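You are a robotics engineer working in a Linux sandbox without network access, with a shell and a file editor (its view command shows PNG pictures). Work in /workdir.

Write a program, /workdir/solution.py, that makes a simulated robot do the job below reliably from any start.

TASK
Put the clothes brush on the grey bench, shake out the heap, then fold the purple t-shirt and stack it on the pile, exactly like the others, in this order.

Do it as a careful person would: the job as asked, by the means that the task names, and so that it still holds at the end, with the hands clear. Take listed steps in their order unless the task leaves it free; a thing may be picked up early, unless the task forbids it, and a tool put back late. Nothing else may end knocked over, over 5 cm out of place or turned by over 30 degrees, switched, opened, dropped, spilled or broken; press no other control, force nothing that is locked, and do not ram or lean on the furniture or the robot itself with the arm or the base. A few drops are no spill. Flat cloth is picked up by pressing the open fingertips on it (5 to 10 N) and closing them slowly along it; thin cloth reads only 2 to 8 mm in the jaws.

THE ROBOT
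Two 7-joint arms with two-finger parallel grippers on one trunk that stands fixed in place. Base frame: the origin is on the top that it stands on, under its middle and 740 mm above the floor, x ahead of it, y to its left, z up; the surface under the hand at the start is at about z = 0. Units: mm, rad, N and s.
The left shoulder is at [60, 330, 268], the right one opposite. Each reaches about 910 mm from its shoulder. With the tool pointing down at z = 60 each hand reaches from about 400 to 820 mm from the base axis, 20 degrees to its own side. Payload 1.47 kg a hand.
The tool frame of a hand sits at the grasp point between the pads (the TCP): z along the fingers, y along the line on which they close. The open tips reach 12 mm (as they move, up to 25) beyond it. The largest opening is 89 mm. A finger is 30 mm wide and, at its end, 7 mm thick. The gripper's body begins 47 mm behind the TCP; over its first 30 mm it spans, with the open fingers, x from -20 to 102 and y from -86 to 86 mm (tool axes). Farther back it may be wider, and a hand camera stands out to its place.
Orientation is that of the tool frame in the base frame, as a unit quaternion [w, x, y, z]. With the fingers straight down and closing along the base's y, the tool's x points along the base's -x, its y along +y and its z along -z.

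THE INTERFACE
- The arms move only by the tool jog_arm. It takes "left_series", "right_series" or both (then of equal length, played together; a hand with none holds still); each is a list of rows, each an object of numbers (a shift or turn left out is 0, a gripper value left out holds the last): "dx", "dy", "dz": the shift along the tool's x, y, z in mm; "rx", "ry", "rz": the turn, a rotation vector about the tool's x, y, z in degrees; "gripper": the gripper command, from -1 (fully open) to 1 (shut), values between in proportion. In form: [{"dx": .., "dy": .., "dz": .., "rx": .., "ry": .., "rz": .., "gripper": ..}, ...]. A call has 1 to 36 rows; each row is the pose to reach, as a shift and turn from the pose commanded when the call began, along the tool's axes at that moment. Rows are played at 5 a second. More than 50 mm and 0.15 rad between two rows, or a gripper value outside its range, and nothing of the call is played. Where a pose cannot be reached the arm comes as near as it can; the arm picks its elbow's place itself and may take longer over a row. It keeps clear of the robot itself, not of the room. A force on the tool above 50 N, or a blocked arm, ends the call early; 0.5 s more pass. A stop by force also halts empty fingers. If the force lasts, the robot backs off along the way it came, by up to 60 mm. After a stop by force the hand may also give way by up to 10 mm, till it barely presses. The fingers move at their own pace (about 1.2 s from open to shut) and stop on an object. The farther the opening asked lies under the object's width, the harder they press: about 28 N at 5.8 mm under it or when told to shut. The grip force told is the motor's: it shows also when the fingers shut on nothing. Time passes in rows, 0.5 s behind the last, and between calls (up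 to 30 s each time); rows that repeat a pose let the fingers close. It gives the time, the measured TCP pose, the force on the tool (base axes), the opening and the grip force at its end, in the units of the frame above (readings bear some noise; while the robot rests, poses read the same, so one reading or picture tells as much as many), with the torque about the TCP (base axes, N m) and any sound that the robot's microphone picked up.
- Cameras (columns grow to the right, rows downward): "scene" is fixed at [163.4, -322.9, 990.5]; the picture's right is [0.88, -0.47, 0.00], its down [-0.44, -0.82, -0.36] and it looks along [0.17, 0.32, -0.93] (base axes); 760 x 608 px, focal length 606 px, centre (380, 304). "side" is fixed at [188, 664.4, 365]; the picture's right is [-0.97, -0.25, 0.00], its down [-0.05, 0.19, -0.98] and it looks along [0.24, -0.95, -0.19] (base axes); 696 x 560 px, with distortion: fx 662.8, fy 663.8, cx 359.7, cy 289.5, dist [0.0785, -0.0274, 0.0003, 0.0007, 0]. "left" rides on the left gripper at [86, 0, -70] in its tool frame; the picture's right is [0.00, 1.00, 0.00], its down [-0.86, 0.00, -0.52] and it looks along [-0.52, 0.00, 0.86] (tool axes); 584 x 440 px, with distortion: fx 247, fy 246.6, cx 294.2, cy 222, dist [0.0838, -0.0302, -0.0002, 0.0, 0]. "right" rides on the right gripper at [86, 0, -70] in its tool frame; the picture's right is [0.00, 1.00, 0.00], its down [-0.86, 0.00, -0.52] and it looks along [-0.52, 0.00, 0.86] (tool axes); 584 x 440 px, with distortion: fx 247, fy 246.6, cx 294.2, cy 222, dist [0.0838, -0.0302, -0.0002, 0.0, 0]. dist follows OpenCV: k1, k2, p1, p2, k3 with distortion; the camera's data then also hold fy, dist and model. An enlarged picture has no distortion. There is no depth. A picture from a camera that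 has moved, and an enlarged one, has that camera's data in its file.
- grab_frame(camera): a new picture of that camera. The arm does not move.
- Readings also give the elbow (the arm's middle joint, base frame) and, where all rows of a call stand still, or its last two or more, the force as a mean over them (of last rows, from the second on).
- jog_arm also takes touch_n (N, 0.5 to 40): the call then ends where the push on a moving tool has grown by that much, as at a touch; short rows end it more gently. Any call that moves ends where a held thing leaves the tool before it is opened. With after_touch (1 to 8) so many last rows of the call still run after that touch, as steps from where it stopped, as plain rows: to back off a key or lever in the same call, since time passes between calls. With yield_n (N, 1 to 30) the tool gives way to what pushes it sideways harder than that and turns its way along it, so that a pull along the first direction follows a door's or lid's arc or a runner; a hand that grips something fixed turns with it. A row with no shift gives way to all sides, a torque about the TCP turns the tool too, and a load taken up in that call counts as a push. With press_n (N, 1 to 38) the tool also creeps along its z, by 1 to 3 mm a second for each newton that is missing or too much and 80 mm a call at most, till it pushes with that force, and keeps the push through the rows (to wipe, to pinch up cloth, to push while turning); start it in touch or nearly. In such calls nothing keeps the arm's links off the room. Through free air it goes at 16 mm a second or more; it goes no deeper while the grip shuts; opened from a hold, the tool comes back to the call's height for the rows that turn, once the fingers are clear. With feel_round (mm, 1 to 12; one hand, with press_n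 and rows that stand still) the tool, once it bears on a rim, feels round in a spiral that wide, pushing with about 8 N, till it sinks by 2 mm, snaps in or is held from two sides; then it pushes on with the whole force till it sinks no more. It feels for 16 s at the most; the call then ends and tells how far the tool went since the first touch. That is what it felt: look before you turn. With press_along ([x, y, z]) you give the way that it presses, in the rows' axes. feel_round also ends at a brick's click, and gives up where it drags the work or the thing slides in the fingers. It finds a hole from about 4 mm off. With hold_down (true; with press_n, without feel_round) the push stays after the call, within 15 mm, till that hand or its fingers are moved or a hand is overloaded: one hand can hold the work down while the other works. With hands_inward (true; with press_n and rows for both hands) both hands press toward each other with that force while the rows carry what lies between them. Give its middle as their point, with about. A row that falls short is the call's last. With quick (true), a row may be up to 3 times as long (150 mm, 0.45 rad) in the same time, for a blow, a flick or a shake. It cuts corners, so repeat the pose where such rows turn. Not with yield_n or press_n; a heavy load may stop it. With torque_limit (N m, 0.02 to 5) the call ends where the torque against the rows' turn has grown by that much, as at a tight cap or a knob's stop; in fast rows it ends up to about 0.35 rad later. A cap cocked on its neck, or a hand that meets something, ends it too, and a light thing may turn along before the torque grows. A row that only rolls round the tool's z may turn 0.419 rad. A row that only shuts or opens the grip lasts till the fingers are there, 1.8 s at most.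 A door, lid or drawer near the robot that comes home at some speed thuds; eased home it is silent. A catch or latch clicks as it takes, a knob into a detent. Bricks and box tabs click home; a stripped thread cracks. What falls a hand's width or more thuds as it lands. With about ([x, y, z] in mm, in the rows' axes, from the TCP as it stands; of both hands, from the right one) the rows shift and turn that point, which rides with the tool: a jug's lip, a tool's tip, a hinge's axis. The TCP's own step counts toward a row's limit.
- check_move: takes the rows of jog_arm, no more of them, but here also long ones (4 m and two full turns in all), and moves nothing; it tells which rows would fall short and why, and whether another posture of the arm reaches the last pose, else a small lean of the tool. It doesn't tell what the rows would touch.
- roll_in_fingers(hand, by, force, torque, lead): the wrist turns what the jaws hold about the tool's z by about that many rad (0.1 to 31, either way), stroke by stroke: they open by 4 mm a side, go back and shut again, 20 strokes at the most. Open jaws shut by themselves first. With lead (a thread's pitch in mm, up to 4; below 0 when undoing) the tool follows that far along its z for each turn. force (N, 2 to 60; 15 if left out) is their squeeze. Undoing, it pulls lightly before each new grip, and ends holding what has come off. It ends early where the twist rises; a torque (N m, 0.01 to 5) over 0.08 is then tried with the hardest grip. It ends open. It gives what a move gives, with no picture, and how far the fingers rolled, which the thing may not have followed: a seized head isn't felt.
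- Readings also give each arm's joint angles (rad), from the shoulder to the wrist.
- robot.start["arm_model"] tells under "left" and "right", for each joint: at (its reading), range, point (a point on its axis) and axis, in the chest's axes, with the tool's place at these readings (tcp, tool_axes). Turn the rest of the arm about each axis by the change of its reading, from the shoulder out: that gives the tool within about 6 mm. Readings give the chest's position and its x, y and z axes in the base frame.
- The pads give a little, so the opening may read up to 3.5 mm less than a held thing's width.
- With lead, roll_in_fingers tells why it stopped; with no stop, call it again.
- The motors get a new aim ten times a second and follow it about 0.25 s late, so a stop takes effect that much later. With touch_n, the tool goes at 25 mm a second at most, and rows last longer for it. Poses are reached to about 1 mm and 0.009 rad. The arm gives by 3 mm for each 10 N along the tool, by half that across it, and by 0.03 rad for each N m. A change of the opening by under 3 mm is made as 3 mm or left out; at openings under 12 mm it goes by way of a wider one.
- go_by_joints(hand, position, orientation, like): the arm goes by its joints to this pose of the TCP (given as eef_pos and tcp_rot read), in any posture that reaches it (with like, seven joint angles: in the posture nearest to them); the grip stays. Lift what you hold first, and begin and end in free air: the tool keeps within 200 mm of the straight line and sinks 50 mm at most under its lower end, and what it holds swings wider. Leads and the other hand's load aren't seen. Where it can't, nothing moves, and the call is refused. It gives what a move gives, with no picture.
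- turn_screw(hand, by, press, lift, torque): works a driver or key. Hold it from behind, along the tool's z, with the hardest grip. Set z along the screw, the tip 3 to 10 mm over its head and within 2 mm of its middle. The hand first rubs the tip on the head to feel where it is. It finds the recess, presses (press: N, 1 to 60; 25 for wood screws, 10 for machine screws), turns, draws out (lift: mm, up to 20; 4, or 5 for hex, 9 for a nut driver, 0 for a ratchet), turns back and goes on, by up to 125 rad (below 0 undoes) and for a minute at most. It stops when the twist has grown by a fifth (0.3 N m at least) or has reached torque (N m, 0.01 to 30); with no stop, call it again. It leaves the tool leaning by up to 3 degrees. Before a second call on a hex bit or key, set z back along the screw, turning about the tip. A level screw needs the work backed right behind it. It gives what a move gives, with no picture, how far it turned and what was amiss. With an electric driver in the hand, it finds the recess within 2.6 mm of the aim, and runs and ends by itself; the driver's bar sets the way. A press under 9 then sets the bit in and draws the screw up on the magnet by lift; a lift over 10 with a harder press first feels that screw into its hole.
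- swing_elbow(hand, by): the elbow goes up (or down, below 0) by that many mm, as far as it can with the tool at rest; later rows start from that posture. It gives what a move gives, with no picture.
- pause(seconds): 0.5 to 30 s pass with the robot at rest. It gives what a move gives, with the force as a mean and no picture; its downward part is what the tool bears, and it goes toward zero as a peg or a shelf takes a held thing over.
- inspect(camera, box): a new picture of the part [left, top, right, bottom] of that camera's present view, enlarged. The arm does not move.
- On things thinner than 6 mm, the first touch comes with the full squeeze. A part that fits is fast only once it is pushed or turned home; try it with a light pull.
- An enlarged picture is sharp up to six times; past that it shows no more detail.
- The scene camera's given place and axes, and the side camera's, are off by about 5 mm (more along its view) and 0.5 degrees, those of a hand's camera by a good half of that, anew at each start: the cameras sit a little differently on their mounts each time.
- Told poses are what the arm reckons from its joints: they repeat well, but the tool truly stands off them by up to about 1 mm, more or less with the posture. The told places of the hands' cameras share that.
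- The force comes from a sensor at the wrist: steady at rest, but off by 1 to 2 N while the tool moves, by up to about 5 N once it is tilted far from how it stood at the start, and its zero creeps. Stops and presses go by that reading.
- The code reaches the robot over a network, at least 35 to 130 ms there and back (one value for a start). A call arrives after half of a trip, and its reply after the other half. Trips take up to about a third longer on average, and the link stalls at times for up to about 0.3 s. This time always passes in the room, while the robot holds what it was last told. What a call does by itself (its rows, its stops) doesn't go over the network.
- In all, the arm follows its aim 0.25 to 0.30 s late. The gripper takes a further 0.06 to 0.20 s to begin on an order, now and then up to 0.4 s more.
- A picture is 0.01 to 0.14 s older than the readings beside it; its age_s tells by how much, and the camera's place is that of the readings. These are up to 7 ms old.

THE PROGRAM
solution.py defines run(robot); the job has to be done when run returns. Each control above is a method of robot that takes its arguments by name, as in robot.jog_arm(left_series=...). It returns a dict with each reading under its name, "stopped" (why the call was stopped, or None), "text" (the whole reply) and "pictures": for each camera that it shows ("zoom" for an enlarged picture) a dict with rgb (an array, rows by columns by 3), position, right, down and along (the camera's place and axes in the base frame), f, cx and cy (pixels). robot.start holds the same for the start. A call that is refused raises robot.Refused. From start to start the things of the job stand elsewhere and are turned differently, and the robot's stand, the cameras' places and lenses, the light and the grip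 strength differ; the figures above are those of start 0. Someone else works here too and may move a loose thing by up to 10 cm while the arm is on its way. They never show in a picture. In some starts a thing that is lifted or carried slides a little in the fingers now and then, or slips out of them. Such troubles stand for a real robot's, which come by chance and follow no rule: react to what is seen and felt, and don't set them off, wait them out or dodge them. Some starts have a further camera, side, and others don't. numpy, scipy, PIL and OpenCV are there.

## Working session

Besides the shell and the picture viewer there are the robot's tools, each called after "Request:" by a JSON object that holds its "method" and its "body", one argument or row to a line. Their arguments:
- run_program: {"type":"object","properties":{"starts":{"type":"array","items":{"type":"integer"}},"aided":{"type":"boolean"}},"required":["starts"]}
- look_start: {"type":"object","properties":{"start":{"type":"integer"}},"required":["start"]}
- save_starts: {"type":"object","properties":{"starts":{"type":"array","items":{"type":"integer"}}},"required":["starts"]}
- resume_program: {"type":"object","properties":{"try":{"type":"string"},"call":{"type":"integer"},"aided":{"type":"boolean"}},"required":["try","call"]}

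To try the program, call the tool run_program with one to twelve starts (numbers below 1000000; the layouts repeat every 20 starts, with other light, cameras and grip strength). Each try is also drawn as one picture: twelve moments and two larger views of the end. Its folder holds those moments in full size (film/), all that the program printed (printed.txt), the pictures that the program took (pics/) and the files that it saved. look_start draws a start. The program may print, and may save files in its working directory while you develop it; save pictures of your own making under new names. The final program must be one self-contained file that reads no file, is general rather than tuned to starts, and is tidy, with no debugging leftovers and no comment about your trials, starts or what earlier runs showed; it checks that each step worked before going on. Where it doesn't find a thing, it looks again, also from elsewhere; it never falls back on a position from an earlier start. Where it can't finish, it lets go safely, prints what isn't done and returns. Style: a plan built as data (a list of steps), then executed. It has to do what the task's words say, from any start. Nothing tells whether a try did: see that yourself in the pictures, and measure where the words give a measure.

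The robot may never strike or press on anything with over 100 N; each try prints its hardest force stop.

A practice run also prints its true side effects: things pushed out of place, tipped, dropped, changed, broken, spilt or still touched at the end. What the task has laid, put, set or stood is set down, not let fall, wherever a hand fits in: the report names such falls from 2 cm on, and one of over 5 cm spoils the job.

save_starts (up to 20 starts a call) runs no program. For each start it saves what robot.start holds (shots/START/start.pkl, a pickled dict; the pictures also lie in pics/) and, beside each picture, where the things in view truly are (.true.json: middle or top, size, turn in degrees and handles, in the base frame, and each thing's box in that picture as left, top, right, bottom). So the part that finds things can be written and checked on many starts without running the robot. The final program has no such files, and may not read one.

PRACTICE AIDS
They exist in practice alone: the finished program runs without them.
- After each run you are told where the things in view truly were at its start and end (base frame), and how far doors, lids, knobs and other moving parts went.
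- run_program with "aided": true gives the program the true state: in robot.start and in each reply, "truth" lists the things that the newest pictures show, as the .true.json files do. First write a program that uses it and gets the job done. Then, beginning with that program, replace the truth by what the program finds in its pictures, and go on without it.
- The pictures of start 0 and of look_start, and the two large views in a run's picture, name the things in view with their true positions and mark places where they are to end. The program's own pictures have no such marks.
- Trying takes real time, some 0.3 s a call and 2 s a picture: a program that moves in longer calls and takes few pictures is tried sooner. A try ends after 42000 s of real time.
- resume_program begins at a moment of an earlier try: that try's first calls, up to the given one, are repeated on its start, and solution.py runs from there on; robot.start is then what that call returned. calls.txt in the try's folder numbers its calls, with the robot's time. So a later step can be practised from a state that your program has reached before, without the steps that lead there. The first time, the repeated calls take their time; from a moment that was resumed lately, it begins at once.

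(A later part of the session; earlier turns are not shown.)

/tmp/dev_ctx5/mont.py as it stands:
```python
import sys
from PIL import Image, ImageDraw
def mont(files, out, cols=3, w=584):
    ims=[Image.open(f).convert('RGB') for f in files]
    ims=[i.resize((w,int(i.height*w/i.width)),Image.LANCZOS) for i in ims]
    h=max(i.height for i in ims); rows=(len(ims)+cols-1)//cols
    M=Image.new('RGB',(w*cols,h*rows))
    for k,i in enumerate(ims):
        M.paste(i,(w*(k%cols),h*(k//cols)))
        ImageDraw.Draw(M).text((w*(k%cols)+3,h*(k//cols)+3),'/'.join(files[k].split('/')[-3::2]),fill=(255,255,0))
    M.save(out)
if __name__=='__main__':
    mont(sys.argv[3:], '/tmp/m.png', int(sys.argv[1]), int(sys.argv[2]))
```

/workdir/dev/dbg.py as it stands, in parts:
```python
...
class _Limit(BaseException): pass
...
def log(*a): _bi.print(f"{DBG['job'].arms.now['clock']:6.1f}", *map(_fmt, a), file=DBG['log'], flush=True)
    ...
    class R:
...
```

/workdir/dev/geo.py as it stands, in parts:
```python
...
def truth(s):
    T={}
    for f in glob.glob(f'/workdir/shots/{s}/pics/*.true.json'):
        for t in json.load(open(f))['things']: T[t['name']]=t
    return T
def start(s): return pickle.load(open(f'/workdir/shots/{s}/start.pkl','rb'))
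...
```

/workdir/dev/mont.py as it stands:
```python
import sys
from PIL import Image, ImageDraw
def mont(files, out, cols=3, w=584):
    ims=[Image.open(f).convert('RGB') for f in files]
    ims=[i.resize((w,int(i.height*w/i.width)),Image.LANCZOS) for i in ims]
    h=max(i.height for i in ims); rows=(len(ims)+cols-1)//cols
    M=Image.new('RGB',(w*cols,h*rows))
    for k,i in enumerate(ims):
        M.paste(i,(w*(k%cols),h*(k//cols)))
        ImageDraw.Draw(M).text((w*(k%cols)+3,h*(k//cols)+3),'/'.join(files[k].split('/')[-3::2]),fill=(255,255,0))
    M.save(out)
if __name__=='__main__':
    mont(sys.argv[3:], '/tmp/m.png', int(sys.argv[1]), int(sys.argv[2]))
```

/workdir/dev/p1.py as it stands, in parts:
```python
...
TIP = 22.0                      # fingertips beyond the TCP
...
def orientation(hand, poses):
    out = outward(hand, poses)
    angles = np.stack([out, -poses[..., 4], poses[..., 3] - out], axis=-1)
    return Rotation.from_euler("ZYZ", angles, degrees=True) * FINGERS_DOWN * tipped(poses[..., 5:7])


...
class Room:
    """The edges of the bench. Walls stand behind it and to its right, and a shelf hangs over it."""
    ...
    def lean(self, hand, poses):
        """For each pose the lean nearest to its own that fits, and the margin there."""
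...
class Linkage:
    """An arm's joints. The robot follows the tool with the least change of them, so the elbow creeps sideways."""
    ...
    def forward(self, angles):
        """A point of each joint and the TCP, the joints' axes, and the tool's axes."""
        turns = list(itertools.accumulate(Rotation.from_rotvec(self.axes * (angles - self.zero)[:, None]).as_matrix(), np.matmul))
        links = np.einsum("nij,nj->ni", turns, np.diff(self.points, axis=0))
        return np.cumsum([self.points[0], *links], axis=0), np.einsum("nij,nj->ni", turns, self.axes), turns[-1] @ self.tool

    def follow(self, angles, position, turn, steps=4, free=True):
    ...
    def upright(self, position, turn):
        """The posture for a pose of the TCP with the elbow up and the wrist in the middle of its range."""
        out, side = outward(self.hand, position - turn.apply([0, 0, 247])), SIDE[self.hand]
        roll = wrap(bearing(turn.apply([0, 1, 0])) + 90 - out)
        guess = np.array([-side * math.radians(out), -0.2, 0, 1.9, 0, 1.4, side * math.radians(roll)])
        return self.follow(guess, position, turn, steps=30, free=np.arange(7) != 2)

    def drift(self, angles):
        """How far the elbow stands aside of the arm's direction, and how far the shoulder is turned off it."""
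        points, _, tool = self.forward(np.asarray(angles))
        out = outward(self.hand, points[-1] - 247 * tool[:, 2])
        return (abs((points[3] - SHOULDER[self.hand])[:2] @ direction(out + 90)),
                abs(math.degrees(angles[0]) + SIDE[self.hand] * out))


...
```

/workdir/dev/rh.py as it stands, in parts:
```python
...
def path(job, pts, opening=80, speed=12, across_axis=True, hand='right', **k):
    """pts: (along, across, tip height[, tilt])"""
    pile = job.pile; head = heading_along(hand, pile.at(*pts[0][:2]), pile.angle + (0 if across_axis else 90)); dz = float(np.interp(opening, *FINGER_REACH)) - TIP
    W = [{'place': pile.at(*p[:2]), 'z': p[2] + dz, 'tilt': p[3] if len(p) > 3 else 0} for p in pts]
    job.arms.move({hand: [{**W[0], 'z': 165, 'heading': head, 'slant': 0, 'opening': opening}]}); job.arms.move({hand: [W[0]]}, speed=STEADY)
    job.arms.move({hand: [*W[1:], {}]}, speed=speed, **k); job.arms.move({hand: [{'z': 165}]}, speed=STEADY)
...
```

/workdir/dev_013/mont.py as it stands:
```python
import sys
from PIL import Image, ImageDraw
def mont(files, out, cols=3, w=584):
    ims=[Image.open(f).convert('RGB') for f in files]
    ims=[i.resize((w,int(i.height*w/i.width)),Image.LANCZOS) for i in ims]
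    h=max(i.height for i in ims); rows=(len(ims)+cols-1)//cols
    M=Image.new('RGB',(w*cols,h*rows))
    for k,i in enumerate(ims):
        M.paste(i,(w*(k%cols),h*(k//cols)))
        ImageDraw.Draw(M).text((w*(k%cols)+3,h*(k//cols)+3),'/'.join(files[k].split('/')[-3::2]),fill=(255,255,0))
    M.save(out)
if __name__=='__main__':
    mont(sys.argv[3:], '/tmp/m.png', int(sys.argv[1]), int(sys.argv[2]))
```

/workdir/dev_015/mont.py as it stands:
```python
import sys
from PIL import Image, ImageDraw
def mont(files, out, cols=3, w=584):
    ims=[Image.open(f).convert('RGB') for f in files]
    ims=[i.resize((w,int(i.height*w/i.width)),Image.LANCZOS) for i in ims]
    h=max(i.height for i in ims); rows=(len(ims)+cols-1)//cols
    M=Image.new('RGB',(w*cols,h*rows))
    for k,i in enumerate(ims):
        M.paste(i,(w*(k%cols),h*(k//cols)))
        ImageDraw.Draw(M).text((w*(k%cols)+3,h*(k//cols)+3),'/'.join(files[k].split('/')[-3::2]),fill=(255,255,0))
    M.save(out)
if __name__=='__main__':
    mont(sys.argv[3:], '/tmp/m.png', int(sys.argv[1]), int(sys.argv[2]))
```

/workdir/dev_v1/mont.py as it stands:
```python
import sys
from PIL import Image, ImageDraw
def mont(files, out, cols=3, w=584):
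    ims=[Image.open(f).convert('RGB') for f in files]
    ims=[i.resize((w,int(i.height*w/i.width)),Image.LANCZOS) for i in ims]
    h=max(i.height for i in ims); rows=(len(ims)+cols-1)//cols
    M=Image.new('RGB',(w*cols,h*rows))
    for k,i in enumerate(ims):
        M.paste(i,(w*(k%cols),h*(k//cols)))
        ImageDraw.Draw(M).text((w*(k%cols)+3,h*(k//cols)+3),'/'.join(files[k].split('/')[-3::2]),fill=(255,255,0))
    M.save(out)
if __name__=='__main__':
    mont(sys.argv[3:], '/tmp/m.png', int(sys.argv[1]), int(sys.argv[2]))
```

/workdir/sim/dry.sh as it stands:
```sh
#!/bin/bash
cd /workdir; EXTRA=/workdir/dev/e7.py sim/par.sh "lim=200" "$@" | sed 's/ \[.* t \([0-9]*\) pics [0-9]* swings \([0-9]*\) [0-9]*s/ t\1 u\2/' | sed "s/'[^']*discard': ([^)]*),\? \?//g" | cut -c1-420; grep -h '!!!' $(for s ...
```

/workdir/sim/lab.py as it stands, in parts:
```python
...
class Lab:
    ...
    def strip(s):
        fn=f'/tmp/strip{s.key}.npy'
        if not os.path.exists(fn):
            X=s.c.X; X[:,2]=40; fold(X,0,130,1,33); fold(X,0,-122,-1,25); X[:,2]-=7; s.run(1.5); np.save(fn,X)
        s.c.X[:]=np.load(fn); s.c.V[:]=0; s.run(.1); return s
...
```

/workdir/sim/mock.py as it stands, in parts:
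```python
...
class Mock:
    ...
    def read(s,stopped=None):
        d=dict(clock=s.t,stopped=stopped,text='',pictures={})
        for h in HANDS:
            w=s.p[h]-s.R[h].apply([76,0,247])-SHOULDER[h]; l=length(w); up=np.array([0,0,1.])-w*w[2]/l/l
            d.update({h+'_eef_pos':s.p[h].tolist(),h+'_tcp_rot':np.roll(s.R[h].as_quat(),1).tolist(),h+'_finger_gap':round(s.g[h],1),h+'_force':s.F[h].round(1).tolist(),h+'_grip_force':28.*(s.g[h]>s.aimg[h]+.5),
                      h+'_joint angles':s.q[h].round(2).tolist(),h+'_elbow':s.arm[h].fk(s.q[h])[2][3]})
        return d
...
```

```bash
cd /workdir && cat sim/mock.py | cut -c1-330; cat dev/load.py; cat dev/e7.py | cut -c1-260
```

```text
import sys,os,time,pickle,traceback
os.environ['OMP_NUM_THREADS']='1'; os.environ['OPENBLAS_NUM_THREADS']='1'
sys.path.insert(0,'/workdir/sim'); exec(open('/workdir/dev/load.py').read()); cv2.setNumThreads(1)
from cloth import Cloth,K,f4
Rot=Rotation; unit=lambda a:np.array(a)/np.linalg.norm(a); exec(open('/workdir/dev/kin.py').read())
def heap(seed,c):
    fn=f'/workdir/sim/heap{seed}_{c}.npy'
    if not os.path.exists(fn):
        r=np.random.RandomState(seed); q=Cloth(c=c); q.X[:,1]-=300
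        def go(ids,d,T):
            q.W[:]=1; q.W[ids]=0; q.V[ids,:3]=np.array(d)/T
            for _ in range(int(T*50)): q.advance(20)
        for k in range(2):
            ids=[r.randint(q.n)]; go(ids,[0,0,750],1.2); go(ids,[0,0,0],.4)
            for _ in range(4): go(ids,[*r.randn(2)*60,-170],.4)
            go([],[0,0,0],.6)
        np.save(fn,q.X)
    X=np.load(fn); X[:,:2]-=(X[:,:2].max(0)+X[:,:2].min(0))/2; return X
def col(t,l): return 150*np.exp(np.array([t[0]+.02,0,t[1]-.08])+l)
class Thing:
    def __init__(s,name,box,z,h): s.name,s.box,s.z,s.h=name,box,z,h
class Mock:
    class Refused(Exception): pass
    def __init__(s,no,seed=0,c=20,layers=99,fine=0):
        s.fine=fine; s.cc=c
        s.rnd=np.random.RandomState(seed*100+no); T=geo.truth(no); S=geo.start(no); s.layers=layers
        cx,cy=[t for n,t in T.items() if 'bench' in n][0]['top'][:2]; s.room=Room(cx-390,cx+400,cy-690,cy+690)
        g=lambda k:[t for n,t in T.items() if k in n]
        p=g('pink')[0]; b=g('brush')[0]; t=g('tray')
        bx=lambda t,size,ref:Box(np.array(t['centre'][:2]),size,wrap(t.get('turn',t.get('turn_deg',0))+ref,0,180))
        s.pile=Thing('pile',Box(np.array(p['centre'][:2]),(372,286),wrap(p['yaw']+90,0,180)),0,44)
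        s.brush=Thing('brush',Box(np.array(b['centre'][:2]),(126,42),b['yaw']),44,30)
        s.tray=Thing('tray',Box(np.array(t[0]['centre'][:2]) if t else np.array([cx+20,cy+520.]),(310,230),wrap(t[0]['yaw'],0,180) if t else 5),0,50); s.tray0=s.tray.box.middle.copy()
        s.c=Cloth(c=c); X=heap((no+seed*7)%20,23); X[:,:2]=turned(X[:,:2],s.rnd.uniform(0,360))
        lo,hi=s.pile.box.corners()[:,1].max(),s.tray.box.corners()[:,1].min()
        X[:,:2]+=[cx,(lo+hi)/2]; X[:,2]+=40; s.c.X[:]=X; s.c.wall,s.c.left=s.room.back,s.room.left
        s.p={h:np.array(S[h+'_eef_pos'],float) for h in HANDS}; s.R={h:Rotation.from_quat(np.roll(S[h+'_tcp_rot'],-1)) for h in HANDS}
        s.g=dict.fromkeys(HANDS,89.); s.aimg=dict(s.g); s.att={h:None for h in HANDS}; s.rigid={h:None for h in HANDS}; s.stop={h:0. for h in HANDS}
        s.scooping=False; s.final=dict(s.g); s.t=0; s.awake=0; s.still=0; s.film=[]; s.film3=[]; s.F={h:np.zeros(3) for h in HANDS}; s.warned={}; s.moved=False; s.npic=0; s.tag=''
        s.err={h:(s.rnd.randn(3)*1.6,Rotation.from_rotvec(s.rnd.randn(3)*.003)) for h in HANDS}
        s.arm={h:Arm(S['arm_model'][h],np.array([0,0,268.])) for h in HANDS}; s.q={h:np.array(S[h+'_joint angles']) for h in HANDS}; s.swings=0
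        s.obstacles(); s.idle(1); s.awake=0; s.still=99; s.start=dict(s.read(),arm_model=S['arm_model'])
    def obstacles(s):
        o=[]
        for t in (s.pile,s.tray):
            if t.z<50: o+=[[*t.box.middle,0,math.sin(math.radians(t.box.angle))],[t.box.size[0]/2-10,t.box.size[1]/2-10,t.z+t.h,10]]
        for h in HANDS: o+=[[*SHOULDER[h][:2],0,0],[0,0,330,65]]
        o+=[[0,0,0,0],[0,0,900,35]]
        s.c.OB=np.array(o,'f4')
    def tip(s,h): return s.p[h]+s.R[h].apply([0,0,TIP])
    def read(s,stopped=None):
        d=dict(clock=s.t,stopped=stopped,text='',pictures={})
        for h in HANDS:
            w=s.p[h]-s.R[h].apply([76,0,247])-SHOULDER[h]; l=length(w); up=np.array([0,0,1.])-w*w[2]/l/l
            d.update({h+'_eef_pos':s.p[h].tolist(),h+'_tcp_rot':np.roll(s.R[h].as_quat(),1).tolist(),h+'_finger_gap':round(s.g[h],1),h+'_force':s.F[h].round(1).tolist(),h+'_grip_force':28.*(s.g[h]>s.aimg[h]+.5),
                      h+'_joint angles':s.q[h].round(2).tolist(),h+'_elbow':s.arm[h].fk(s.q[h])[2][3]})
        return d
    def warn(s,k,v):
        k=k.replace(' left',' L').replace(' right',' R')+'@'+s.tag[:9]
        if v<s.warned.get(k,(-1,))[0]: s.warned[k]=(round(float(v)),round(s.t))
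    def joints(s):
        L={}
        for h in HANDS:
            s.q[h],err=s.arm[h].ik(s.p[h],s.R[h].as_matrix(),s.q[h]); s.warn('ik '+h,6-err*300); _,_,P,A=s.arm[h].fk(s.q[h])
            knee=P[4]+A[4]*((P[3]-P[4])@A[4]); ch=[P[1],P[3],knee,P[4],P[6],s.p[h]-s.R[h].apply([0,0,130])]; L[h]=l=np.vstack([np.linspace(a,b,8) for a,b in zip(ch,ch[1:])])
            s.warn('ARM-rightwall '+h,l[:,1].min()-85-s.room.right); s.warn('ARM-pole '+h,length(l[:,:2]).min()-55-40); s.warn('ARM-shelf '+h,np.maximum(s.room.back-300-l[:,0],715-l[:,2]).min()-52)
            s.warn('ARM-tray '+h,np.hypot(np.maximum(s.tray.box.distance(l[8:,:2]),0),np.maximum(l[8:,2]-s.tray.z-50,0)).min()-60 if s.rigid[h] is not s.tray else 0)
            s.warn('ARM-low '+h,l[:26,2].min()-230); s.warn('ARM-near '+h,length(P[4]-SHOULDER[h])-180)
            s.warn('ARM-limit '+h,np.degrees(np.minimum(s.q[h]-s.arm[h].range[:,0],s.arm[h].range[:,1]-s.q[h]).min())-6)
            s.warn('ARM-off '+h,200-abs((P[3]-SHOULDER[h])@unit(np.cross([0,0,1],P[4]-SHOULDER[h]))))
            o=[x for x in HANDS if x!=h][0]; s.warn('ARM-foot '+h,np.hypot(length(l[:,:2]-SHOULDER[o][:2]),np.maximum(l[:,2]-300,0)).min()-125)
        s.warn('ARM-arms',apart(s.arm,s.q)-30)
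    def swing_elbow(s,hand,by):
        h=hand; s.swings+=1; R=s.R[h].as_matrix()
        off=lambda q:(lambda P:abs((P[3]-SHOULDER[h])@unit(np.cross([0,0,1],P[4]-SHOULDER[h]))))(s.arm[h].fk(q)[2])
        for _ in range(60):
            c,C,P,A=s.arm[h].fk(s.q[h]); n=np.linalg.svd(np.vstack([np.cross(A,c-P).T/300,A.T]))[2][-1]
            k=np.argmin([off(s.q[h]+k*.05*n) for k in (-1,0,1)])-1
            if not k or off(s.q[h])<70: break
            s.q[h]=s.q[h]+k*.05*n; s.joints()
        s.idle(1); return s.read()
    def check(s):
        B={}; s.joints()
        for h in HANDS:
            w=s.p[h]-s.R[h].apply([0,0,247]); out=direction(outward(h,s.tip(h))); f=s.R[h].apply([0,0,1]); w=w-76*np.array([*(out*-f[2]),f[:2]@out])
            s.warn('reach '+h,649-length(w-SHOULDER[h]))
            b=B[h]=s.tip(h)+s.R[h].apply(HULL[:,:3]); r=HULL[:,3]
            s.warn('wall '+h,min((s.room.back-b[:,0]-r).min(),(b[:,1]-s.room.right-r).min()))
            s.warn('shelf '+h,(np.maximum(s.room.back-300-b[:,0],715-b[:,2])-r).min())
            s.warn('floor '+h,(b[1:,2]-r[1:]).min())
            for o in HANDS: s.warn('base '+h,(np.hypot(length(b[:,:2]-SHOULDER[o][:2]),np.maximum(b[:,2]-330,0))-r-65).min())
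            s.warn('pole '+h,(length(b[:,:2])-r-35).min())
            s.warn('roll '+h,170-abs(wrap(bearing(s.R[h].apply([1,0,0])) -bearing(out))) if f[2]<-.8 else 0)
            for t in (s.tray,s.pile):
                if s.rigid[h] is not t and 'tray' not in s.tag and 'room' not in s.tag and 'stack' not in s.tag: s.warn(t.name+' '+h,(np.hypot(np.maximum(t.box.distance(b[:,:2]),0),np.maximum(b[:,2]-t.z-t.h,0))-r*[.2,1,1,1,1,1]).min())
        T=s.tray.box
        for o in HANDS: s.warn('tray-base',T.distance(SHOULDER[o][:2])-65)
        s.warn('tray-wall',min(s.room.back-T.corners()[:,0].max(),T.corners()[:,1].min()-s.room.right)); s.warn('tray-pole',T.distance(np.zeros(2))-45)
        s.warn('hands',(length(B['left'][:,None]-B['right'][None])-HULL[:,3]-HULL[:,3:]).min()-15)
    def cloth(s,dt=.02):
        c=s.c; c.W[:]=1; held=False
        for h in HANDS:
            if s.att[h]:
                ids,loc,side,g0=s.att[h]; q=loc.copy(); k=min(1,s.g[h]/g0); q[:,1]=side*(s.g[h]/2-1)+(loc[:,1]-side*g0/2)*k; 
                c.W[ids]=0; c.V[ids,:3]=(s.tip(h)+s.R[h].apply(q)-c.X[ids,:3])/dt; held|=np.abs(c.V[ids]).max()>1
        if held: s.still=0
        if c.X[:,2].max()<-100: s.still=99
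        if s.still<15:
            c.advance(20); s.awake+=dt; s.moved=True; s.still=s.still+1 if np.percentile(np.abs(c.V[:,:3]).max(1),99)<12 else 0
            for h in HANDS: s.F[h]=.7*s.F[h]+.3*(c.F[s.att[h][0],:3].sum(0) if s.att[h] else 0)
            m=c.X[:,2]>-5
            s.warn('cloth on tray',(np.maximum(s.tray.box.distance(c.X[:,:2]),c.X[:,2]-s.tray.z-s.tray.h)-3).min())
        s.t+=dt
    def idle(s,T):
        for _ in range(int(T*50)): s.fingers(); s.cloth()
    def top(s,h,xy=None):
        t=s.tip(h); z=44. if s.pile.box.distance(t[:2])<0 else 0.; q=s.R[h].inv().apply(s.c.X[:,:3]-t)
        m=(np.abs(q[:,0])<22)&(np.abs(np.abs(q[:,1])-s.g[h]/2)<12)
        return z,m,q
    def fingers(s):
        for h in HANDS:
            g,a=s.g[h],s.aimg[h]
            if a<g and s.final[h]<5 and not s.att[h] and not s.rigid[h] and g>20:
                t=s.tip(h); s.stop[h]=0
                if s.brush.box.distance(t[:2])<-8 and t[2]<s.brush.z+25: s.rigid[h]=s.brush; s.stop[h]=39
                elif abs(s.tray.box.distance(t[:2]))<18 and t[2]<s.tray.z+40: s.rigid[h]=s.tray; s.stop[h]=2.8
                else:
                    z,m,q=s.top(h); deep=25 if s.scooping else 9; m&=q[:,2]<deep
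                    if m.any():
                        ids=np.nonzero(m)[0]; side=np.sign(q[ids,1])
                        if len(set(side))==1:
                            far=np.nonzero((np.abs(q[:,0])<22)&(q[:,1]*-side[0]>0)&(np.abs(q[:,1])<g/2)&(q[:,2]<deep))[0]; q[far,1]=-side[0]*g/2; ids=np.r_[ids,far]; side=np.sign(q[ids,1])
                        s.att[h]=(ids,q[ids],side,g); s.stop[h]=min(2+len(ids)*.35,12)
                if s.rigid[h]: r=s.rigid[h]; r.rel=(s.R[h].inv().apply([*(r.box.middle-t[:2]),r.z-t[2]]),r.box.angle-bearing(s.R[h].apply([0,1,0])))
            if a>g+.01 and g>s.stop[h]+3:
                if s.att[h]: s.att[h]=None; s.still=0; s.F[h]*=0
                if s.rigid[h]: r=s.rigid[h]; r.z=44. if s.pile.box.distance(r.box.middle)<0 else 0.; r.box.angle=wrap(r.box.angle,0,180); s.rigid[h]=None; s.obstacles()
                s.stop[h]=0
            s.g[h]=max(g+np.clip(a-g,-1.5,1.5),min(s.stop[h],g))
            if r:=s.rigid[h]:
                q=s.tip(h)+s.R[h].apply(r.rel[0]); r.box.middle=q[:2]; r.z=q[2]; r.box.angle=r.rel[1]+bearing(s.R[h].apply([0,1,0]))
                if r is s.tray: s.obstacles()
    def jog_arm(s,left_series=None,right_series=None,quick=False,touch_n=None,press_n=None):
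        ser={h:x for h,x in zip(HANDS,(left_series,right_series)) if x}; n={len(x) for x in ser.values()}
        if len(n)>1 or not 1<=min(n)<=36 or (quick and press_n): raise s.Refused('rows')
        n=min(n); P={};Q={};G={}; dur=np.full(n,.2)
        for h,x in ser.items():
            a=np.array([[0]*6+[1-2*s.aimg[h]/89]]+[[r[k] for k in('dx','dy','dz','rx','ry','rz','gripper')] for r in x]); r=Rotation.from_rotvec(a[:,3:6],degrees=True)
            d=length(np.diff(a[:,:3],axis=0)); w=(r[:-1].inv()*r[1:]).magnitude()
            if d.max()>50*(1+2*quick) or w.max()>.15*(1+2*quick) or np.abs(a[:,6]).max()>1: raise s.Refused(f'row too long {d.max():.0f} {w.max():.2f}')
            P[h]=s.p[h]+s.R[h].apply(a[:,:3]); Q[h]=s.R[h]*r; G[h]=(1-a[:,6])*44.5; s.final[h]=G[h][-1]; s.scooping=not press_n
            if touch_n: dur=np.maximum(dur,d/25)
            dur=np.maximum(dur,np.where((d<.5)&(np.abs(np.diff(G[h]))>12),np.abs(np.diff(G[h]))/74+.2,0))
            if press_n:
                z,m,q=s.top(h); t=s.tip(h); z+=min(1+m.sum()*.5,max(s.c.X[m,2].max()-z,0)*.6+1) if m.any() else 0
                z=t[2]-3 if n==5 and G[h][-1]>5 else z; s.warn('press start '+h,22-(t[2]-z)); P[h][1:,2]-=min(t[2]-z,22); dur[0]=1.5
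        T=np.r_[0,np.cumsum(dur)]; sl={h:Slerp(T,Q[h]) for h in ser}; F0={h:s.F[h].copy() for h in HANDS}; why=None; end=T[-1]; t=0; u=np.zeros(2); cut=1e9
        while t<end+.5:
            t+=.02; 
            for h in ser:
                ta=min(max(t-.13,0),end,cut); k=.14 if t<end+.4 else .6
                s.p[h]=s.p[h]+k*(np.array([np.interp(ta,T,x) for x in P[h].T])-s.p[h]); s.R[h]=s.R[h]*Rotation.from_rotvec(k*(s.R[h].inv()*sl[h](ta)).as_rotvec())
                s.aimg[h]=G[h][min(np.searchsorted(T,max(t-.1,1e-3)),n)]
                r=s.rigid[h]; hit=r and r.z<(44 if s.pile.box.distance(r.box.middle)<0 else 0)-.5
                hit=hit or (touch_n and s.tip(h)[2]<(44 if s.pile.box.distance(s.tip(h)[:2])<0 else 0))
                if touch_n and all(s.att.values()):
                    a,b=(s.att[k][0] for k in HANDS); hit=hit or (length(s.c.X[a,None,:3]-s.c.X[None,b,:3])-length(s.c.U[a,None]-s.c.U[None,b])).max()>4
                if touch_n and not why and (hit or length(s.F[h]-F0[h])>touch_n): why='touch'; end=min(t,end); cut=ta
                if length(s.F[h])>15: s.warn('pull '+h,-length(s.F[h]))
            s.fingers(); s.cloth()
            if round(t*50)%10==0: s.check()
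            if s.fine and round(t*50)%s.fine==0: s.snap()
        s.idle(.14); s.snap(); return s.read(why)
    def go_by_joints(s,hand,position,orientation,like):
        h=hand; R=Rotation.from_quat(np.roll(orientation,-1)); q0=s.q[h]; q1=s.arm[h].ik(np.array(position),R.as_matrix(),like)[0]; s.swings+=1; p0=s.p[h]
        for q in np.linspace(q0,q1,10):
            c,C,_,_=s.arm[h].fk(q); s.q[h]=q; s.p[h]=c; s.R[h]=Rotation.from_matrix(C)
            if s.t>7: s.check(); s.warn('stray '+h,(20 if len(DBG['job'].arms.holding)==2 else 45)-length(c-p0))
        s.p[h]=np.array(position); s.R[h]=R; s.idle(2); return s.read()
    def pause(s,seconds): s.idle(seconds); return s.read()
    def grab_frame(s,camera):
        s.idle(.3); s.npic+=1; h=camera; R=s.R[h]; ax=np.array([[0,1,0],[-.857,0,-.515],[-.515,0,.857]]); told=R.apply(ax); pos=s.p[h]+R.apply([86,0,-70])
        A=(R*s.err[h][1]).apply(ax); E=pos+R.apply(s.err[h][0]); w,hh,f=584,440,247.
        u,v=np.meshgrid(np.arange(w,dtype='f4'),np.arange(hh,dtype='f4')); d=np.dstack([(u-294)/f,(v-222)/f,np.ones_like(u)])@A.astype('f4')
        k=np.where(d[...,2]<-.01,-E[2]/np.minimum(d[...,2],-.01),1e4); x,y=E[0]+k*d[...,0],E[1]+k*d[...,1]; r=s.room
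        im=np.empty((hh,w,3),'f4'); im[:]=col((0,0),0); im[(x<r.near)|(y>r.left)]=col((.1,-.2),-.6); im[(x>r.back-3)]=col((0,0),-1); im[(x>r.back+6)|((y<r.right)&(x>r.near))]=col((.03,-.05),.25)
        Z=np.where((x>r.near)&(y<r.left),k+2,1e4).astype('f4'); O=np.zeros((hh,w,4),'f4')
        def S(X): q=(X-E)@A.T; return f4(np.c_[294+f*q[:,0]/q[:,2],222+f*q[:,1]/q[:,2],q[:,2]])
        for t,name,sz in ((s.pile,'pile',(340,276)),(s.tray,'tray',None),(s.brush,'brush',None)):
            b=Box(t.box.at(0),sz,t.box.angle) if sz else t.box; gx,gy=np.meshgrid(np.linspace(-.5,.5,7),np.linspace(-.5,.5,7))
            X=np.c_[b.middle+turned(np.c_[gx.ravel()*b.size[0],gy.ravel()*b.size[1]],b.angle),np.full(49,t.z+t.h)]; i=np.array([a*7+c for a in range(6) for c in range(6)])
            Z0=Z.copy(); K['raster'](72,np.r_[np.c_[i,i+1,i+7],np.c_[i+1,i+8,i+7]].astype('i4').copy(),S(X),f4(X),w,hh,Z,O); im[Z<Z0]=col(COLOURS[name],-.3)
        c=s.c; Z0=Z.copy(); K['raster'](len(c.T),c.T,S(c.X[:,:3]),f4(np.c_[c.U,np.abs(c.N[:,2])]),w,hh,Z,O); m=Z<Z0; o=O[m]
        pr=(o[:,3]>0)&((((np.abs(o[:,0])-52)/42)**2+((o[:,1]-208)/30)**2<1)|((np.abs(o[:,0])<95)&(np.abs(o[:,1]-186)<4)))
        im[m]=np.where(pr[:,None],col((.09,.33),-1.3),col(COLOURS['shirt'],-.7))*(.7+.3*o[:,2:3])
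        im=np.clip(cv2.GaussianBlur(im,(0,0),.6)+s.rnd.randn(hh,w,3)*2,0,255).astype('u1')
        d=s.read(); d['pictures']={h:dict(rgb=im,position=pos,right=told[0],down=told[1],along=told[2],f=f,cx=294,cy=222)}; return d
    def draw(s,res=5.):
        r=s.room; y0=s.pile.box.middle[1]-200; c=s.c; X=c.X.copy(); N=c.N.copy()
        c.X[:,0],c.X[:,1]=-X[:,1],X[:,0]; bx=(-r.left-60,-r.left+1240,r.near-10,r.back+20); a=c.view((0,1,2),bx,res)
        px=lambda p:np.int32(np.c_[(-p[:,1]-bx[0])/res,(bx[3]-p[:,0])/res])
        for t in (s.pile,s.tray,s.brush): cv2.polylines(a,[px(t.box.corners())],True,(0,90,0))
        cv2.polylines(a,[px(np.array([[r.near,r.left],[r.back,r.left],[r.back,r.right]]))],False,(0,0,0))
        for h in HANDS:
            cv2.circle(a,px(SHOULDER[h][None])[0].tolist(),int(65/res),(90,90,90))
            if s.tip(h)[2]<250 or s.att[h]: cv2.circle(a,px(s.tip(h)[None])[0].tolist(),3,(0,0,0) if h=='left' else (0,200,255),-1)
        if X[:,2].max()>200 and res>4:
            m=-X[:,1].mean(); b=c.view((0,2,1),(m-400,m+400,-20,900),7.); a[-b.shape[0]:,-b.shape[1]:]=b
        c.X[:]=X; cv2.putText(a,f'{s.t:.0f} {s.tag[:14]} z{s.tip("left")[2]:.0f},{s.tip("right")[2]:.0f}',(2,10),0,.35,(0,0,0)); return a
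    def draw3(s):
        c=s.c; X=c.X.copy(); m=(X.max(0)+X.min(0))/2; c.X[:,0],c.X[:,1]=m[1]-X[:,1],X[:,0]-m[0]
        a=np.hstack([c.view((0,1,2),(-360,360,-270,270),3.),c.view((0,2,1),(-360,360,-10,530),3.),c.view((1,2,0),(-270,270,-10,530),3.)]); c.X[:]=X
        cv2.putText(a,f'{s.t:.1f} {s.tag[:14]} z{s.tip("left")[2]:.0f},{s.tip("right")[2]:.0f}',(2,10),0,.35,(0,0,0)); return a
    def snap(s):
        if s.moved and s.awake>0 and s.fine: s.film3.append(s.draw3())
        if s.moved and s.awake>0: s.film.append(s.draw()); s.moved=False
    def judge(s):
        q=s.pile.box.local(s.c.X[:,:2]); lo,hi=q.min(0),q.max(0); off=np.r_[lo+[186,143],hi-[186,143]]
        neck=np.argmin(length(s.c.U-[0,10])); near=length(q-q[neck])<14
        chest=np.argmin(length(s.c.U-[0,150])); K['normals'](s.c.n,len(s.c.T),s.c.X,s.c.T,s.c.N)
        ok=np.abs(off).max()<25 and np.abs(hi-lo-[372,286]).max()<25 and s.c.X[neck,2]>s.c.X[near,2].max()-3 and s.c.N[chest,2]<-.5 and q[neck,0]>100 and abs(q[neck,1])<30
        return f'{"OK  " if ok else "FAIL"} edges {off.round().astype(int).tolist()} neck {q[neck].round().tolist()} z {s.c.X[:,2].min():.0f}..{s.c.X[:,2].max():.0f} tray {length(s.tray.box.middle-s.tray0):.0f} awake {s.awake:.0f}s t {s.t:.0f} pics {s.npic} swings {s.swings}'
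def cheat(job,m,pair):
    r=m.rnd; side=r.choice([1,-1]); P={'side':[(623,211*side),(66,190*side)],'diag':[(623,211*side),(170,-332*side)],'sleeves':[(170,332),(170,-332)]}[pair]
    P=(np.array(P,float)+r.randn(2,2)*6)[::-1]; w=length(P[0]-P[1]); y=sum(job.lane)/2
    job.arms.move({h:[dict(place=[265,y+SIDE[h]*(w/2-8)],z=600,heading=r.choice([0,45*SIDE[h]]),opening=0)] for h in HANDS})
    c=m.c; U=c.U[:,::-1]; e=(P[0]-P[1])/w; a=(U-P.mean(0))@e; b=(U-P.mean(0))@turned(e,90); f=r.choice([1,-1])
    c.X[:,0]=265+f*12*np.tanh(b/12); c.X[:,1]=y+a*(w-16)/w; c.X[:,2]=600-np.maximum(np.abs(b)-6,0); c.V[:]=0
    for h,p in zip(HANDS,P):
        ids=np.nonzero(length(U-p)<20)[0]; m.att[h]=(ids,m.R[h].inv().apply(c.X[ids,:3]-m.tip(h))*[1,0,1],np.sign(r.randn(len(ids)))*0,60); m.g[h]=m.stop[h]=4; job.arms.holding.add(h)
    m.still=0; job.arms.now=m.pause(.5); job.stretch(w-60); job.lay_toward() if pair=='side' else job.lay_away(np.abs((PATTERN-P[0])@turned(e,90)).max())
def cheat_strip(job,m,w=284,off=0):
    from lab import fold
    fn=f'/tmp/cs_{m.cc}_{w}_{off}.npy'; c=m.c
    if not os.path.exists(fn):
        q=Cloth(c=m.cc); X=q.X; X[:,2]=40; fold(X,0,w/2-12+off,1,33); fold(X,0,-w/2+20+off,-1,25); X[:,2]=X[:,2].max()+2-X[:,2]; X[:,1]*=-1
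        for _ in range(110): q.advance(20)
        np.save(fn,X)
    X=np.load(fn); X[:,0]+=np.clip(job.room.back-455,180,265)-12-X[:,0].min(); X[:,1]+=job.hem_y-X[:,1].min(); c.X[:]=X; c.V[:]=0; m.still=0; job.arms.now=m.pause(.3)
    job.seen=job.see_shirt(z=8); job.strip=job.seen.folded(90); log('STRIP',job.strip)
exec(compile(open('/workdir/dev/dbg.py').read(),'/workdir/dev/dbg.py','exec'))
if os.environ.get('EXTRA'): exec(compile(open(os.environ['EXTRA']).read(),os.environ['EXTRA'],'exec'))
if __name__=='__main__':
    import contextlib
    kw={a.split('=')[0]:eval(a.split('=')[1]) for a in sys.argv[1:] if '=' in a}; lim=kw.pop('lim',500); pair=kw.pop('pair',0); W=kw.pop('w',284); OFF=kw.pop('off',0); OUT=kw.pop('out',''); TUNE.update({k:kw.pop(k) for k in list(kw) if k in TUNE}); DBG['until']={0:None,1:'fold the first side',2:'fold the second side',3:'shake ou
    for no in [int(a) for a in sys.argv[1:] if '=' not in a]:
        d=f'/tmp/mk/{no}{OUT}'; os.system(f'rm -rf {d}; mkdir -p {d}'); os.chdir(d); t0=time.time(); m=Mock(no,**kw); DBG.update(mock=m,limit=lambda:m.awake>lim)
        if pair==4:
            PLAN[3].action=lambda job:cheat_strip(job,m,W,OFF)
            for k in (4,5,6): PLAN[k].action=lambda job:None
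            PLAN[7].tries=1
        elif pair:
            def once(job):
                DBG['job']=job; m.tag='cheat'; PLAN[3].action=real; cheat(job,m,['','side','diag','sleeves'][pair])
            real=PLAN[3].action; PLAN[3].action=once
        with contextlib.redirect_stdout(open('printed.txt','w')):
            try: run(m)
            except BaseException: print(traceback.format_exc())
        pickle.dump(m.film,open('film.pkl','wb')); pickle.dump(m.film3,open('film3.pkl','wb')); np.save('X.npy',m.c.X); cv2.imwrite('end.png',m.draw(2.))
        print(no,[l.split('Box')[1].split('), ')[0].split('(')[-1] for l in open('log.txt') if 'STRIP' in l or ('check_shape' in l and '(90, 90)' not in l and '(70, 45)' not in l)],m.judge(),f'{time.time()-t0:.0f}s',m.warned); print(''.join('    '+l for l in open('printed.txt') if not l.startswith('done')),end='',flush=True)
import sys,glob,time,os,pickle; sys.path.insert(0,'/workdir/dev')
for _f in ('p1','p2','p3','p4'):
    if os.path.exists(f'/workdir/dev/{_f}.py'): exec(compile(open(f'/workdir/dev/{_f}.py').read(),f'/workdir/dev/{_f}.py','exec'))
import geo
def rgb(v):
    c=np.exp(np.dstack([v.light+v.tint[...,1],v.light,v.light+v.tint[...,0]]))*140*v.seen[...,None]
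    return np.clip(c,0,255).astype('u1')
def up(im): return np.ascontiguousarray(im[::-1,::-1])
def line(im,pts,col,close=True): cv2.polylines(im,[to_cells(pts)],close,col,1)
def sheet(ims,cols,scale=1,out='/tmp/m.png'):
    ims=list(ims)+[np.zeros_like(ims[0])]*(-len(ims)%cols)
    m=np.vstack([np.hstack(ims[i:i+cols]) for i in range(0,len(ims),cols)]); cv2.imwrite(out,cv2.resize(m,None,fx=scale,fy=scale,interpolation=cv2.INTER_AREA))

import types
_gap = Arms.gap
def _outline(box):
    line = np.array([box.at(*p) for p in ([box.size[0]/2 - 30, box.size[1]/2], [box.size[0]/2, 72], [box.size[0]/2, -72], [box.size[0]/2 - 30, -box.size[1]/2], [-box.size[0]/2, -box.size[1]/2], [-box.size[0]/2, box.size[1]/2])])
    return types.SimpleNamespace(edge=along_outline(line)[0], print=np.zeros((500, 2)) + 1)
def discard(job):
    job.pinch_edge(range(-180, 180, 15))
    job.arms.move({'left': [dict(place=[300, min(job.room.left, 500)], z=800, heading=0), dict(place=[60, max(min(job.room.left + 260, 960), 640)], z=700, heading=90), {}, dict(opening=89), {}, {}]})
    Arms.gap = lambda self, hand: max(_gap(self, hand), 3)
    job.rest(*HANDS)
    Job.see_shirt = lambda self, z=5, heaped=False: self.look({hand: np.array([self.room.back - 220, self.hem_y + 335]) + [0, SIDE[hand] * 190] for hand in HANDS}, heading=0) and _outline(self.strip)
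    Job.check_shape = lambda *a: None
    x0 = np.clip(job.room.back - 455, 180, 265); log('x0', x0, 'hem_y', job.hem_y)
    job.strip = Box(np.array([x0 - 12 + 142, job.hem_y + 337]), (675, 284), 90.0)
def first(job):
    job.see_shirt(); x = job.strip.middle[0] + 150
    job.pinch_line(np.array([[x, job.hem_y + 600], [x, job.hem_y + 25]]))
    job.arms.carry([{"z": 100}, {"place": [HANG_X + 40, job.hem_y + 320], "z": 580, "angle": 90, "width": 570}, {}], speed=80)
    job.lay_toward(); job.see_shirt()
def second(job):
    x = job.strip.middle[0]; spots = {h: job.side_spot(h, p) for h, p in zip(HANDS, (SLEEVE_GRIPS, HEM_GRIPS))}
    job.second_fold = lambda: (spots, np.array([s[0][0] for s in spots.values()]) - x - 142, np.array([1.0, 0]))
    Arms.gap = lambda self, hand: max(_gap(self, hand), 3.6); job.fold_second_side()
def _side_spot(job, hand, points):
    P = [np.array([job.strip.middle[0] + o, job.hem_y + 652 - d]) for d, o in points]
    return min((job.easiest(hand, p, 90)[0] + 10 * k, k, (p, job.easiest(hand, p, 90)[1])) for k, p in enumerate(P))[2]
Job.side_spot = _side_spot
def hem(job):
    job.seen = _outline(job.strip)
    def collar(angle):
        [job.picture(h) for h in HANDS]; return job.arms.bar()[:2] + 240 * direction(angle)
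    job.see_collar = collar
    def packet(hand, above):
        job.look({job.work_with(hand): above}, z=370); job.seen = _outline(job.packet); job.seen.print = np.ones((500, 2))
    job.see_packet = packet
    job.take_hem(); job.fold_hem_over(); job.check_packet()
def stack(job):
    job.take_packet(); job.stack(); job.work_with('right'); job.brush_over(job.pile.at(-30), job.pile.at(190), 19); u = direction(job.pile.angle); job.stroke(job.pile.at(135), 25 * u, 3); job.stroke(job.pile.at(-100), -16 * u, 3)
    for p in ((110, 92), (110, -92), (45, 0), (-120, 0)):
        try: job.draw(job.pile.at(*p), 25 * u)
        except Trouble as t: log('!!!!! draw', p, repr(t))
    job.pinch({'right': (job.pile.at(90, 90), 0)}, top=59); lane = np.array([370, min(job.hem_y + 360, 300)])
    job.arms.move({"right": [{"z": 340}, {"place": lane, "z": 300, "heading": 45}, {"z": 50}, {"opening": 60}, {}, {"z": 220}]}, speed=70)
def _soft(f):
    def g(job):
        try: f(job)
        except (Trouble, job.robot.Refused) as t: log('!!!!! DRY', f.__name__, repr(t)); job.let_go(); job.rest(*HANDS)
    return g
_new = [Step(f.__name__, _soft(f)) for f in (discard, first, second, hem, stack)]
for _s in _new: _step(_s)
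PLAN[3:14] = _new
Arms.carry = _carry
_shot = lambda job, tag: None
```

```bash
cd /workdir && cat > /tmp/t1.py <<'E'
exec(open('/workdir/dev/load.py').read())
S=geo.start(5); L=Linkage('right',S)
def tcp(p):
    p=np.array(p,float); R=orientation('right',p); return p[:3]-R.apply([0,0,TIP]),R
q=L.follow(np.array([1.1,.6,.1,1.2,-.2,1.2,1.3]),*tcp([263,160,19,2,0,0,-12]),steps=30); print(q.round(2),L.forward(q)[0][3].round())
P=np.vstack([[263,160,45,2,0,0,-12],np.linspace([263,160,45,2,0,0,-12],[264,35,90,2,0,0,-22],4)[1:],np.linspace([264,35,90,2,0,0,-22],[268,-343,145,2,0,0,-22],10)[1:]])
for p in P:
    q=L.follow(q,*tcp(p)); print(p[:3].round(),q.round(2),L.forward(q)[0][3].round(),np.round(L.drift(q)), 'upright elbow',L.forward(L.upright(*tcp(p)))[0][3].round())
E
python3 /tmp/t1.py; sim/dry.sh 4 5 9 11 16
```

```text
[ 1.1   0.6   0.13  1.75 -0.18  1.    1.29] [ 149. -141.  480.]
[263. 160.  45.] [ 1.09  0.56  0.14  1.73 -0.17  1.06  1.29] [ 145. -150.  489.] [17.  7.] upright elbow [ 130. -144.  490.]
[263. 118.  60.] [ 1.08  0.46  0.13  1.84 -0.18  1.1   1.27] [ 137. -171.  508.] [15.  7.] upright elbow [ 125. -166.  508.]
[264.  77.  75.] [ 1.06  0.36  0.12  1.94 -0.19  1.15  1.26] [ 129. -193.  523.] [12.  7.] upright elbow [ 119. -189.  523.]
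[264.  35.  90.] [ 1.05  0.27  0.11  2.03 -0.21  1.2   1.24] [ 119. -215.  536.] [9. 7.] upright elbow [ 112. -212.  536.]
[264.  -7.  96.] [ 1.02  0.15  0.1   2.18 -0.21  1.17  1.2 ] [ 105. -246.  550.] [5. 6.] upright elbow [ 102. -244.  550.]
[265. -49. 102.] [ 0.99  0.03  0.08  2.31 -0.21  1.15  1.16] [  89. -277.  560.] [1. 5.] upright elbow [  89. -277.  560.]
[265. -91. 108.] [ 0.96 -0.1   0.05  2.44 -0.23  1.14  1.11] [  71. -309.  565.] [1. 4.] upright elbow [  72. -310.  565.]
[ 266. -133.  114.] [ 0.93 -0.23  0.02  2.55 -0.25  1.14  1.06] [  50. -341.  565.] [2. 2.] upright elbow [  51. -342.  565.]
[ 266. -175.  121.] [ 0.9  -0.36 -0.02  2.65 -0.28  1.16  1.  ] [  27. -373.  561.] [1. 0.] upright elbow [  25. -372.  561.]
[ 267. -217.  127.] [ 0.85 -0.5  -0.07  2.74 -0.33  1.19  0.93] [   1. -403.  550.] [8. 2.] upright elbow [  -7. -396.  551.]
[ 267. -259.  133.] [ 0.8  -0.64 -0.12  2.81 -0.39  1.24  0.85] [ -28. -429.  534.] [19.  5.] upright elbow [ -43. -412.  535.]
[ 268. -301.  139.] [ 0.73 -0.77 -0.19  2.87 -0.47  1.29  0.76] [ -59. -449.  514.] [36.  9.] upright elbow [ -83. -414.  516.]
[ 268. -343.  145.] [ 0.64 -0.9  -0.26  2.91 -0.56  1.35  0.65] [ -90. -459.  490.] [59. 14.] upright elbow [-119. -398.  496.]
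4 t365 u31 {}
5 t372 u33 {}
9 t378 u34 {}
11 t365 u30 {}
16 t360 u27 {}
```

```bash
cd /workdir && cat > /tmp/t1.py <<'E'
exec(open('/workdir/dev/load.py').read())
S=geo.start(5); L=Linkage('right',S); room=Room(-95,685,-545,835)
def tcp(p):
    p=np.array(p,float); R=orientation('right',p); return p[:3]-R.apply([0,0,TIP]),R
for x,z,sl,z2 in ((268,145,-22,145),(268,90,-22,145),(300,145,-22,145),(300,90,-22,145),(315,100,-22,145),(315,145,-22,145),(330,145,-22,145),(330,100,-22,145),(300,100,-30,145)):
    q=L.follow(np.array([1.1,.6,.1,1.2,-.2,1.2,1.3]),*tcp([263,160,19,2,0,0,-12]),steps=30)
    W=[[263,160,45,2,0,0,-12],[263+(x-263)/4,35,90,2,0,0,sl],[x,-343,z,2,0,0,sl],[263+(x-263)*.7,13,z2,2,0,0,0]]
    P=np.vstack([np.linspace(a,b,12)[1:] for a,b in zip(W,W[1:])]); E=[]
    for p in P:
        q=L.follow(q,*tcp(p)); E.append(L.forward(q)[0][3][1])
    print(x,z,sl,'min elbow y',round(min(E[:22])),round(min(E[22:])),'left lean',room.lean('left',[x+220,-330,z,2,0,0,sl]))
E
python3 /tmp/t1.py; python3 - <<'E'
import re,glob
for f in sorted(glob.glob('/workdir/runs/01[357]_start*/log.txt')):
    n=int(re.findall(r'start(\d+)',f)[0])
    if n%20 not in (4,5,9,11,16): continue
    step='';out=[]
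    for l in open(f):
        if '=====' in l: step=l.split('=====')[1][:14]
        m=re.search(r'\| r \[.*? e\[(-?\d+), (-?\d+), (-?\d+)\]',l)
        if m and int(m[2])<-425: out.append((l[:6].strip(),step.strip(),*map(int,m.groups()),'BLOCK' if 'blocked' in l else ''))
    print(f[14:25],out)
E
```

```text
268 145 -22 min elbow y -459 -458 left lean (array([2.]), array([0.48281195]))
268 90 -22 min elbow y -433 -436 left lean (array([2.]), array([6.6140107]))
300 145 -22 min elbow y -435 -434 left lean (array([8.]), array([5.17365751]))
300 90 -22 min elbow y -410 -412 left lean (array([6.]), array([2.39843397]))
315 100 -22 min elbow y -405 -406 left lean (array([10.]), array([7.01296797]))
315 145 -22 min elbow y -425 -423 left lean (array([10.]), array([3.32135074]))
330 145 -22 min elbow y -414 -413 left lean (array([12.]), array([1.03897449]))
330 100 -22 min elbow y -395 -396 left lean (array([12.]), array([4.26410758]))
300 100 -30 min elbow y -405 -405 left lean (array([0.]), array([1.45372558]))
013_start24 [('255.1', 'shake out the', -7, -433, 539, ''), ('393.2', 'shake out the', 29, -430, 547, '')]
013_start25 []
015_start44 [('249.6', 'spread the sh', 16, -429, 545, '')]
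015_start49 [('415.8', 'fold the hem', 20, -442, 541, '')]
015_start56 [('737.6', 'fold the hem', 44, -446, 542, '')]
017_start64 [('279.6', 'spread the sh', 29, -435, 545, ''), ('463.3', 'spread the sh', 26, -433, 545, ''), ('748.6', 'take the hem', 48, -449, 541, ''), ('776.8', 'fold the hem', -69, -443, 511, 'BLOCK'), ('777.6', 'fold the hem', -68, -441, 513, ''), ('978.6', 'spread the sh', 28, -434, 545, '')]
017_start65 [('407.6', 'take the hem', 55, -458, 537, ''), ('411.2', 'take the hem', -49, -439, 523, ''), ('440.8', 'fold the hem', -70, -444, 510, 'BLOCK'), ('441.7', 'fold the hem', -68, -442, 513, ''), ('450.4', 'fold the hem', -78, -451, 502, ''), ('456.9', 'fold the hem', -86, -453, 497, 'BLOCK'), ('459.7', 'shake out the', -93, -439, 499, 'BLOCK'), ('462.8', 'shake out the', -113, -438, 485, 'BLOCK'), ('608.2', 'spread the sh', 27, -435, 544, ''), ('730.1', 'spread the sh', -7, -429, 541, '')]
017_start71 [('401.4', 'take the hem', 21, -467, 530, ''), ('431.5', 'fold the hem', -95, -430, 502, ''), ('474.9', 'stack it on t', 15, -446, 538, ''), ('1009.6', 'take the hem', 27, -474, 526, ''), ('1039.5', 'fold the hem', -100, -432, 498, ''), ('1078.9', 'stack it on t', 14, -445, 539, '')]
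```

```bash
cd /workdir && ls shots/5 shots/5/pics; python3 - <<'E'
import sys; sys.path.insert(0,'/workdir/dev'); import geo
for n in (4,5,1):
    print(n,{k:(v.get('centre') or v.get('top'),v.get('size')) for k,v in geo.truth(n).items()})
E
python3 dev/mont.py 2 760 runs/017_start65/film.png; python3 -c "
import cv2; print(cv2.imread('/workdir/runs/017_start65/film.png').shape)"
```

```text
shots/5:
pics
start.pkl

shots/5/pics:
000_left.json
000_left.png
000_left.true.json
000_right.json
000_right.png
000_right.true.json
000_scene.json
000_scene.png
000_scene.true.json
000_side.json
000_side.png
000_side.true.json
4 {'clothes brush': ([336.0, 6.0, 59.0], [126.0, 42.0, 30.0]), 'grey bench': ([295.0, 147.0, 0.0], [1380.0, 780.0]), 'purple t-shirt': ([287.0, 356.0, 54.0], None), 'folded pink t-shirt': ([376.0, -88.0, 34.0], [286.0, 372.0, 20.0]), 'laundry tray': ([181.0, 650.0, 25.0], [310.0, 230.0, 50.0]), 'folded grey t-shirt': ([389.0, -74.0, 14.0], [286.0, 372.0, 20.0]), 'shirt board': ([382.0, -83.0, 3.0], [320.0, 390.0, 5.0])}
5 {'clothes brush': ([334.0, -23.0, 59.0], [126.0, 42.0, 30.0]), 'grey bench': ([295.0, 147.0, 0.0], [1380.0, 780.0]), 'purple t-shirt': ([302.0, 359.0, 54.0], None), 'folded pink t-shirt': ([390.0, -108.0, 34.0], [286.0, 372.0, 20.0]), 'folded grey t-shirt': ([400.0, -104.0, 14.0], [286.0, 372.0, 20.0]), 'shirt board': ([395.0, -102.0, 3.0], [320.0, 390.0, 5.0]), 'laundry tray': ([196.0, 656.0, 25.0], [310.0, 230.0, 50.0])}
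1 {'clothes brush': ([396.0, -383.0, 59.0], [126.0, 42.0, 30.0]), 'grey bench': ([345.0, -253.0, 0.0], [1380.0, 780.0]), 'purple t-shirt': ([353.0, -65.0, 44.0], None), 'laundry tray': ([401.0, 203.0, 25.0], [310.0, 230.0, 50.0]), 'folded pink t-shirt': ([409.0, -484.0, 34.0], [286.0, 372.0, 20.0]), 'folded grey t-shirt': ([426.0, -486.0, 14.0], [286.0, 372.0, 20.0]), 'shirt board': ([416.0, -480.0, 3.0], [320.0, 390.0, 5.0])}
(1000, 1280, 3)
```

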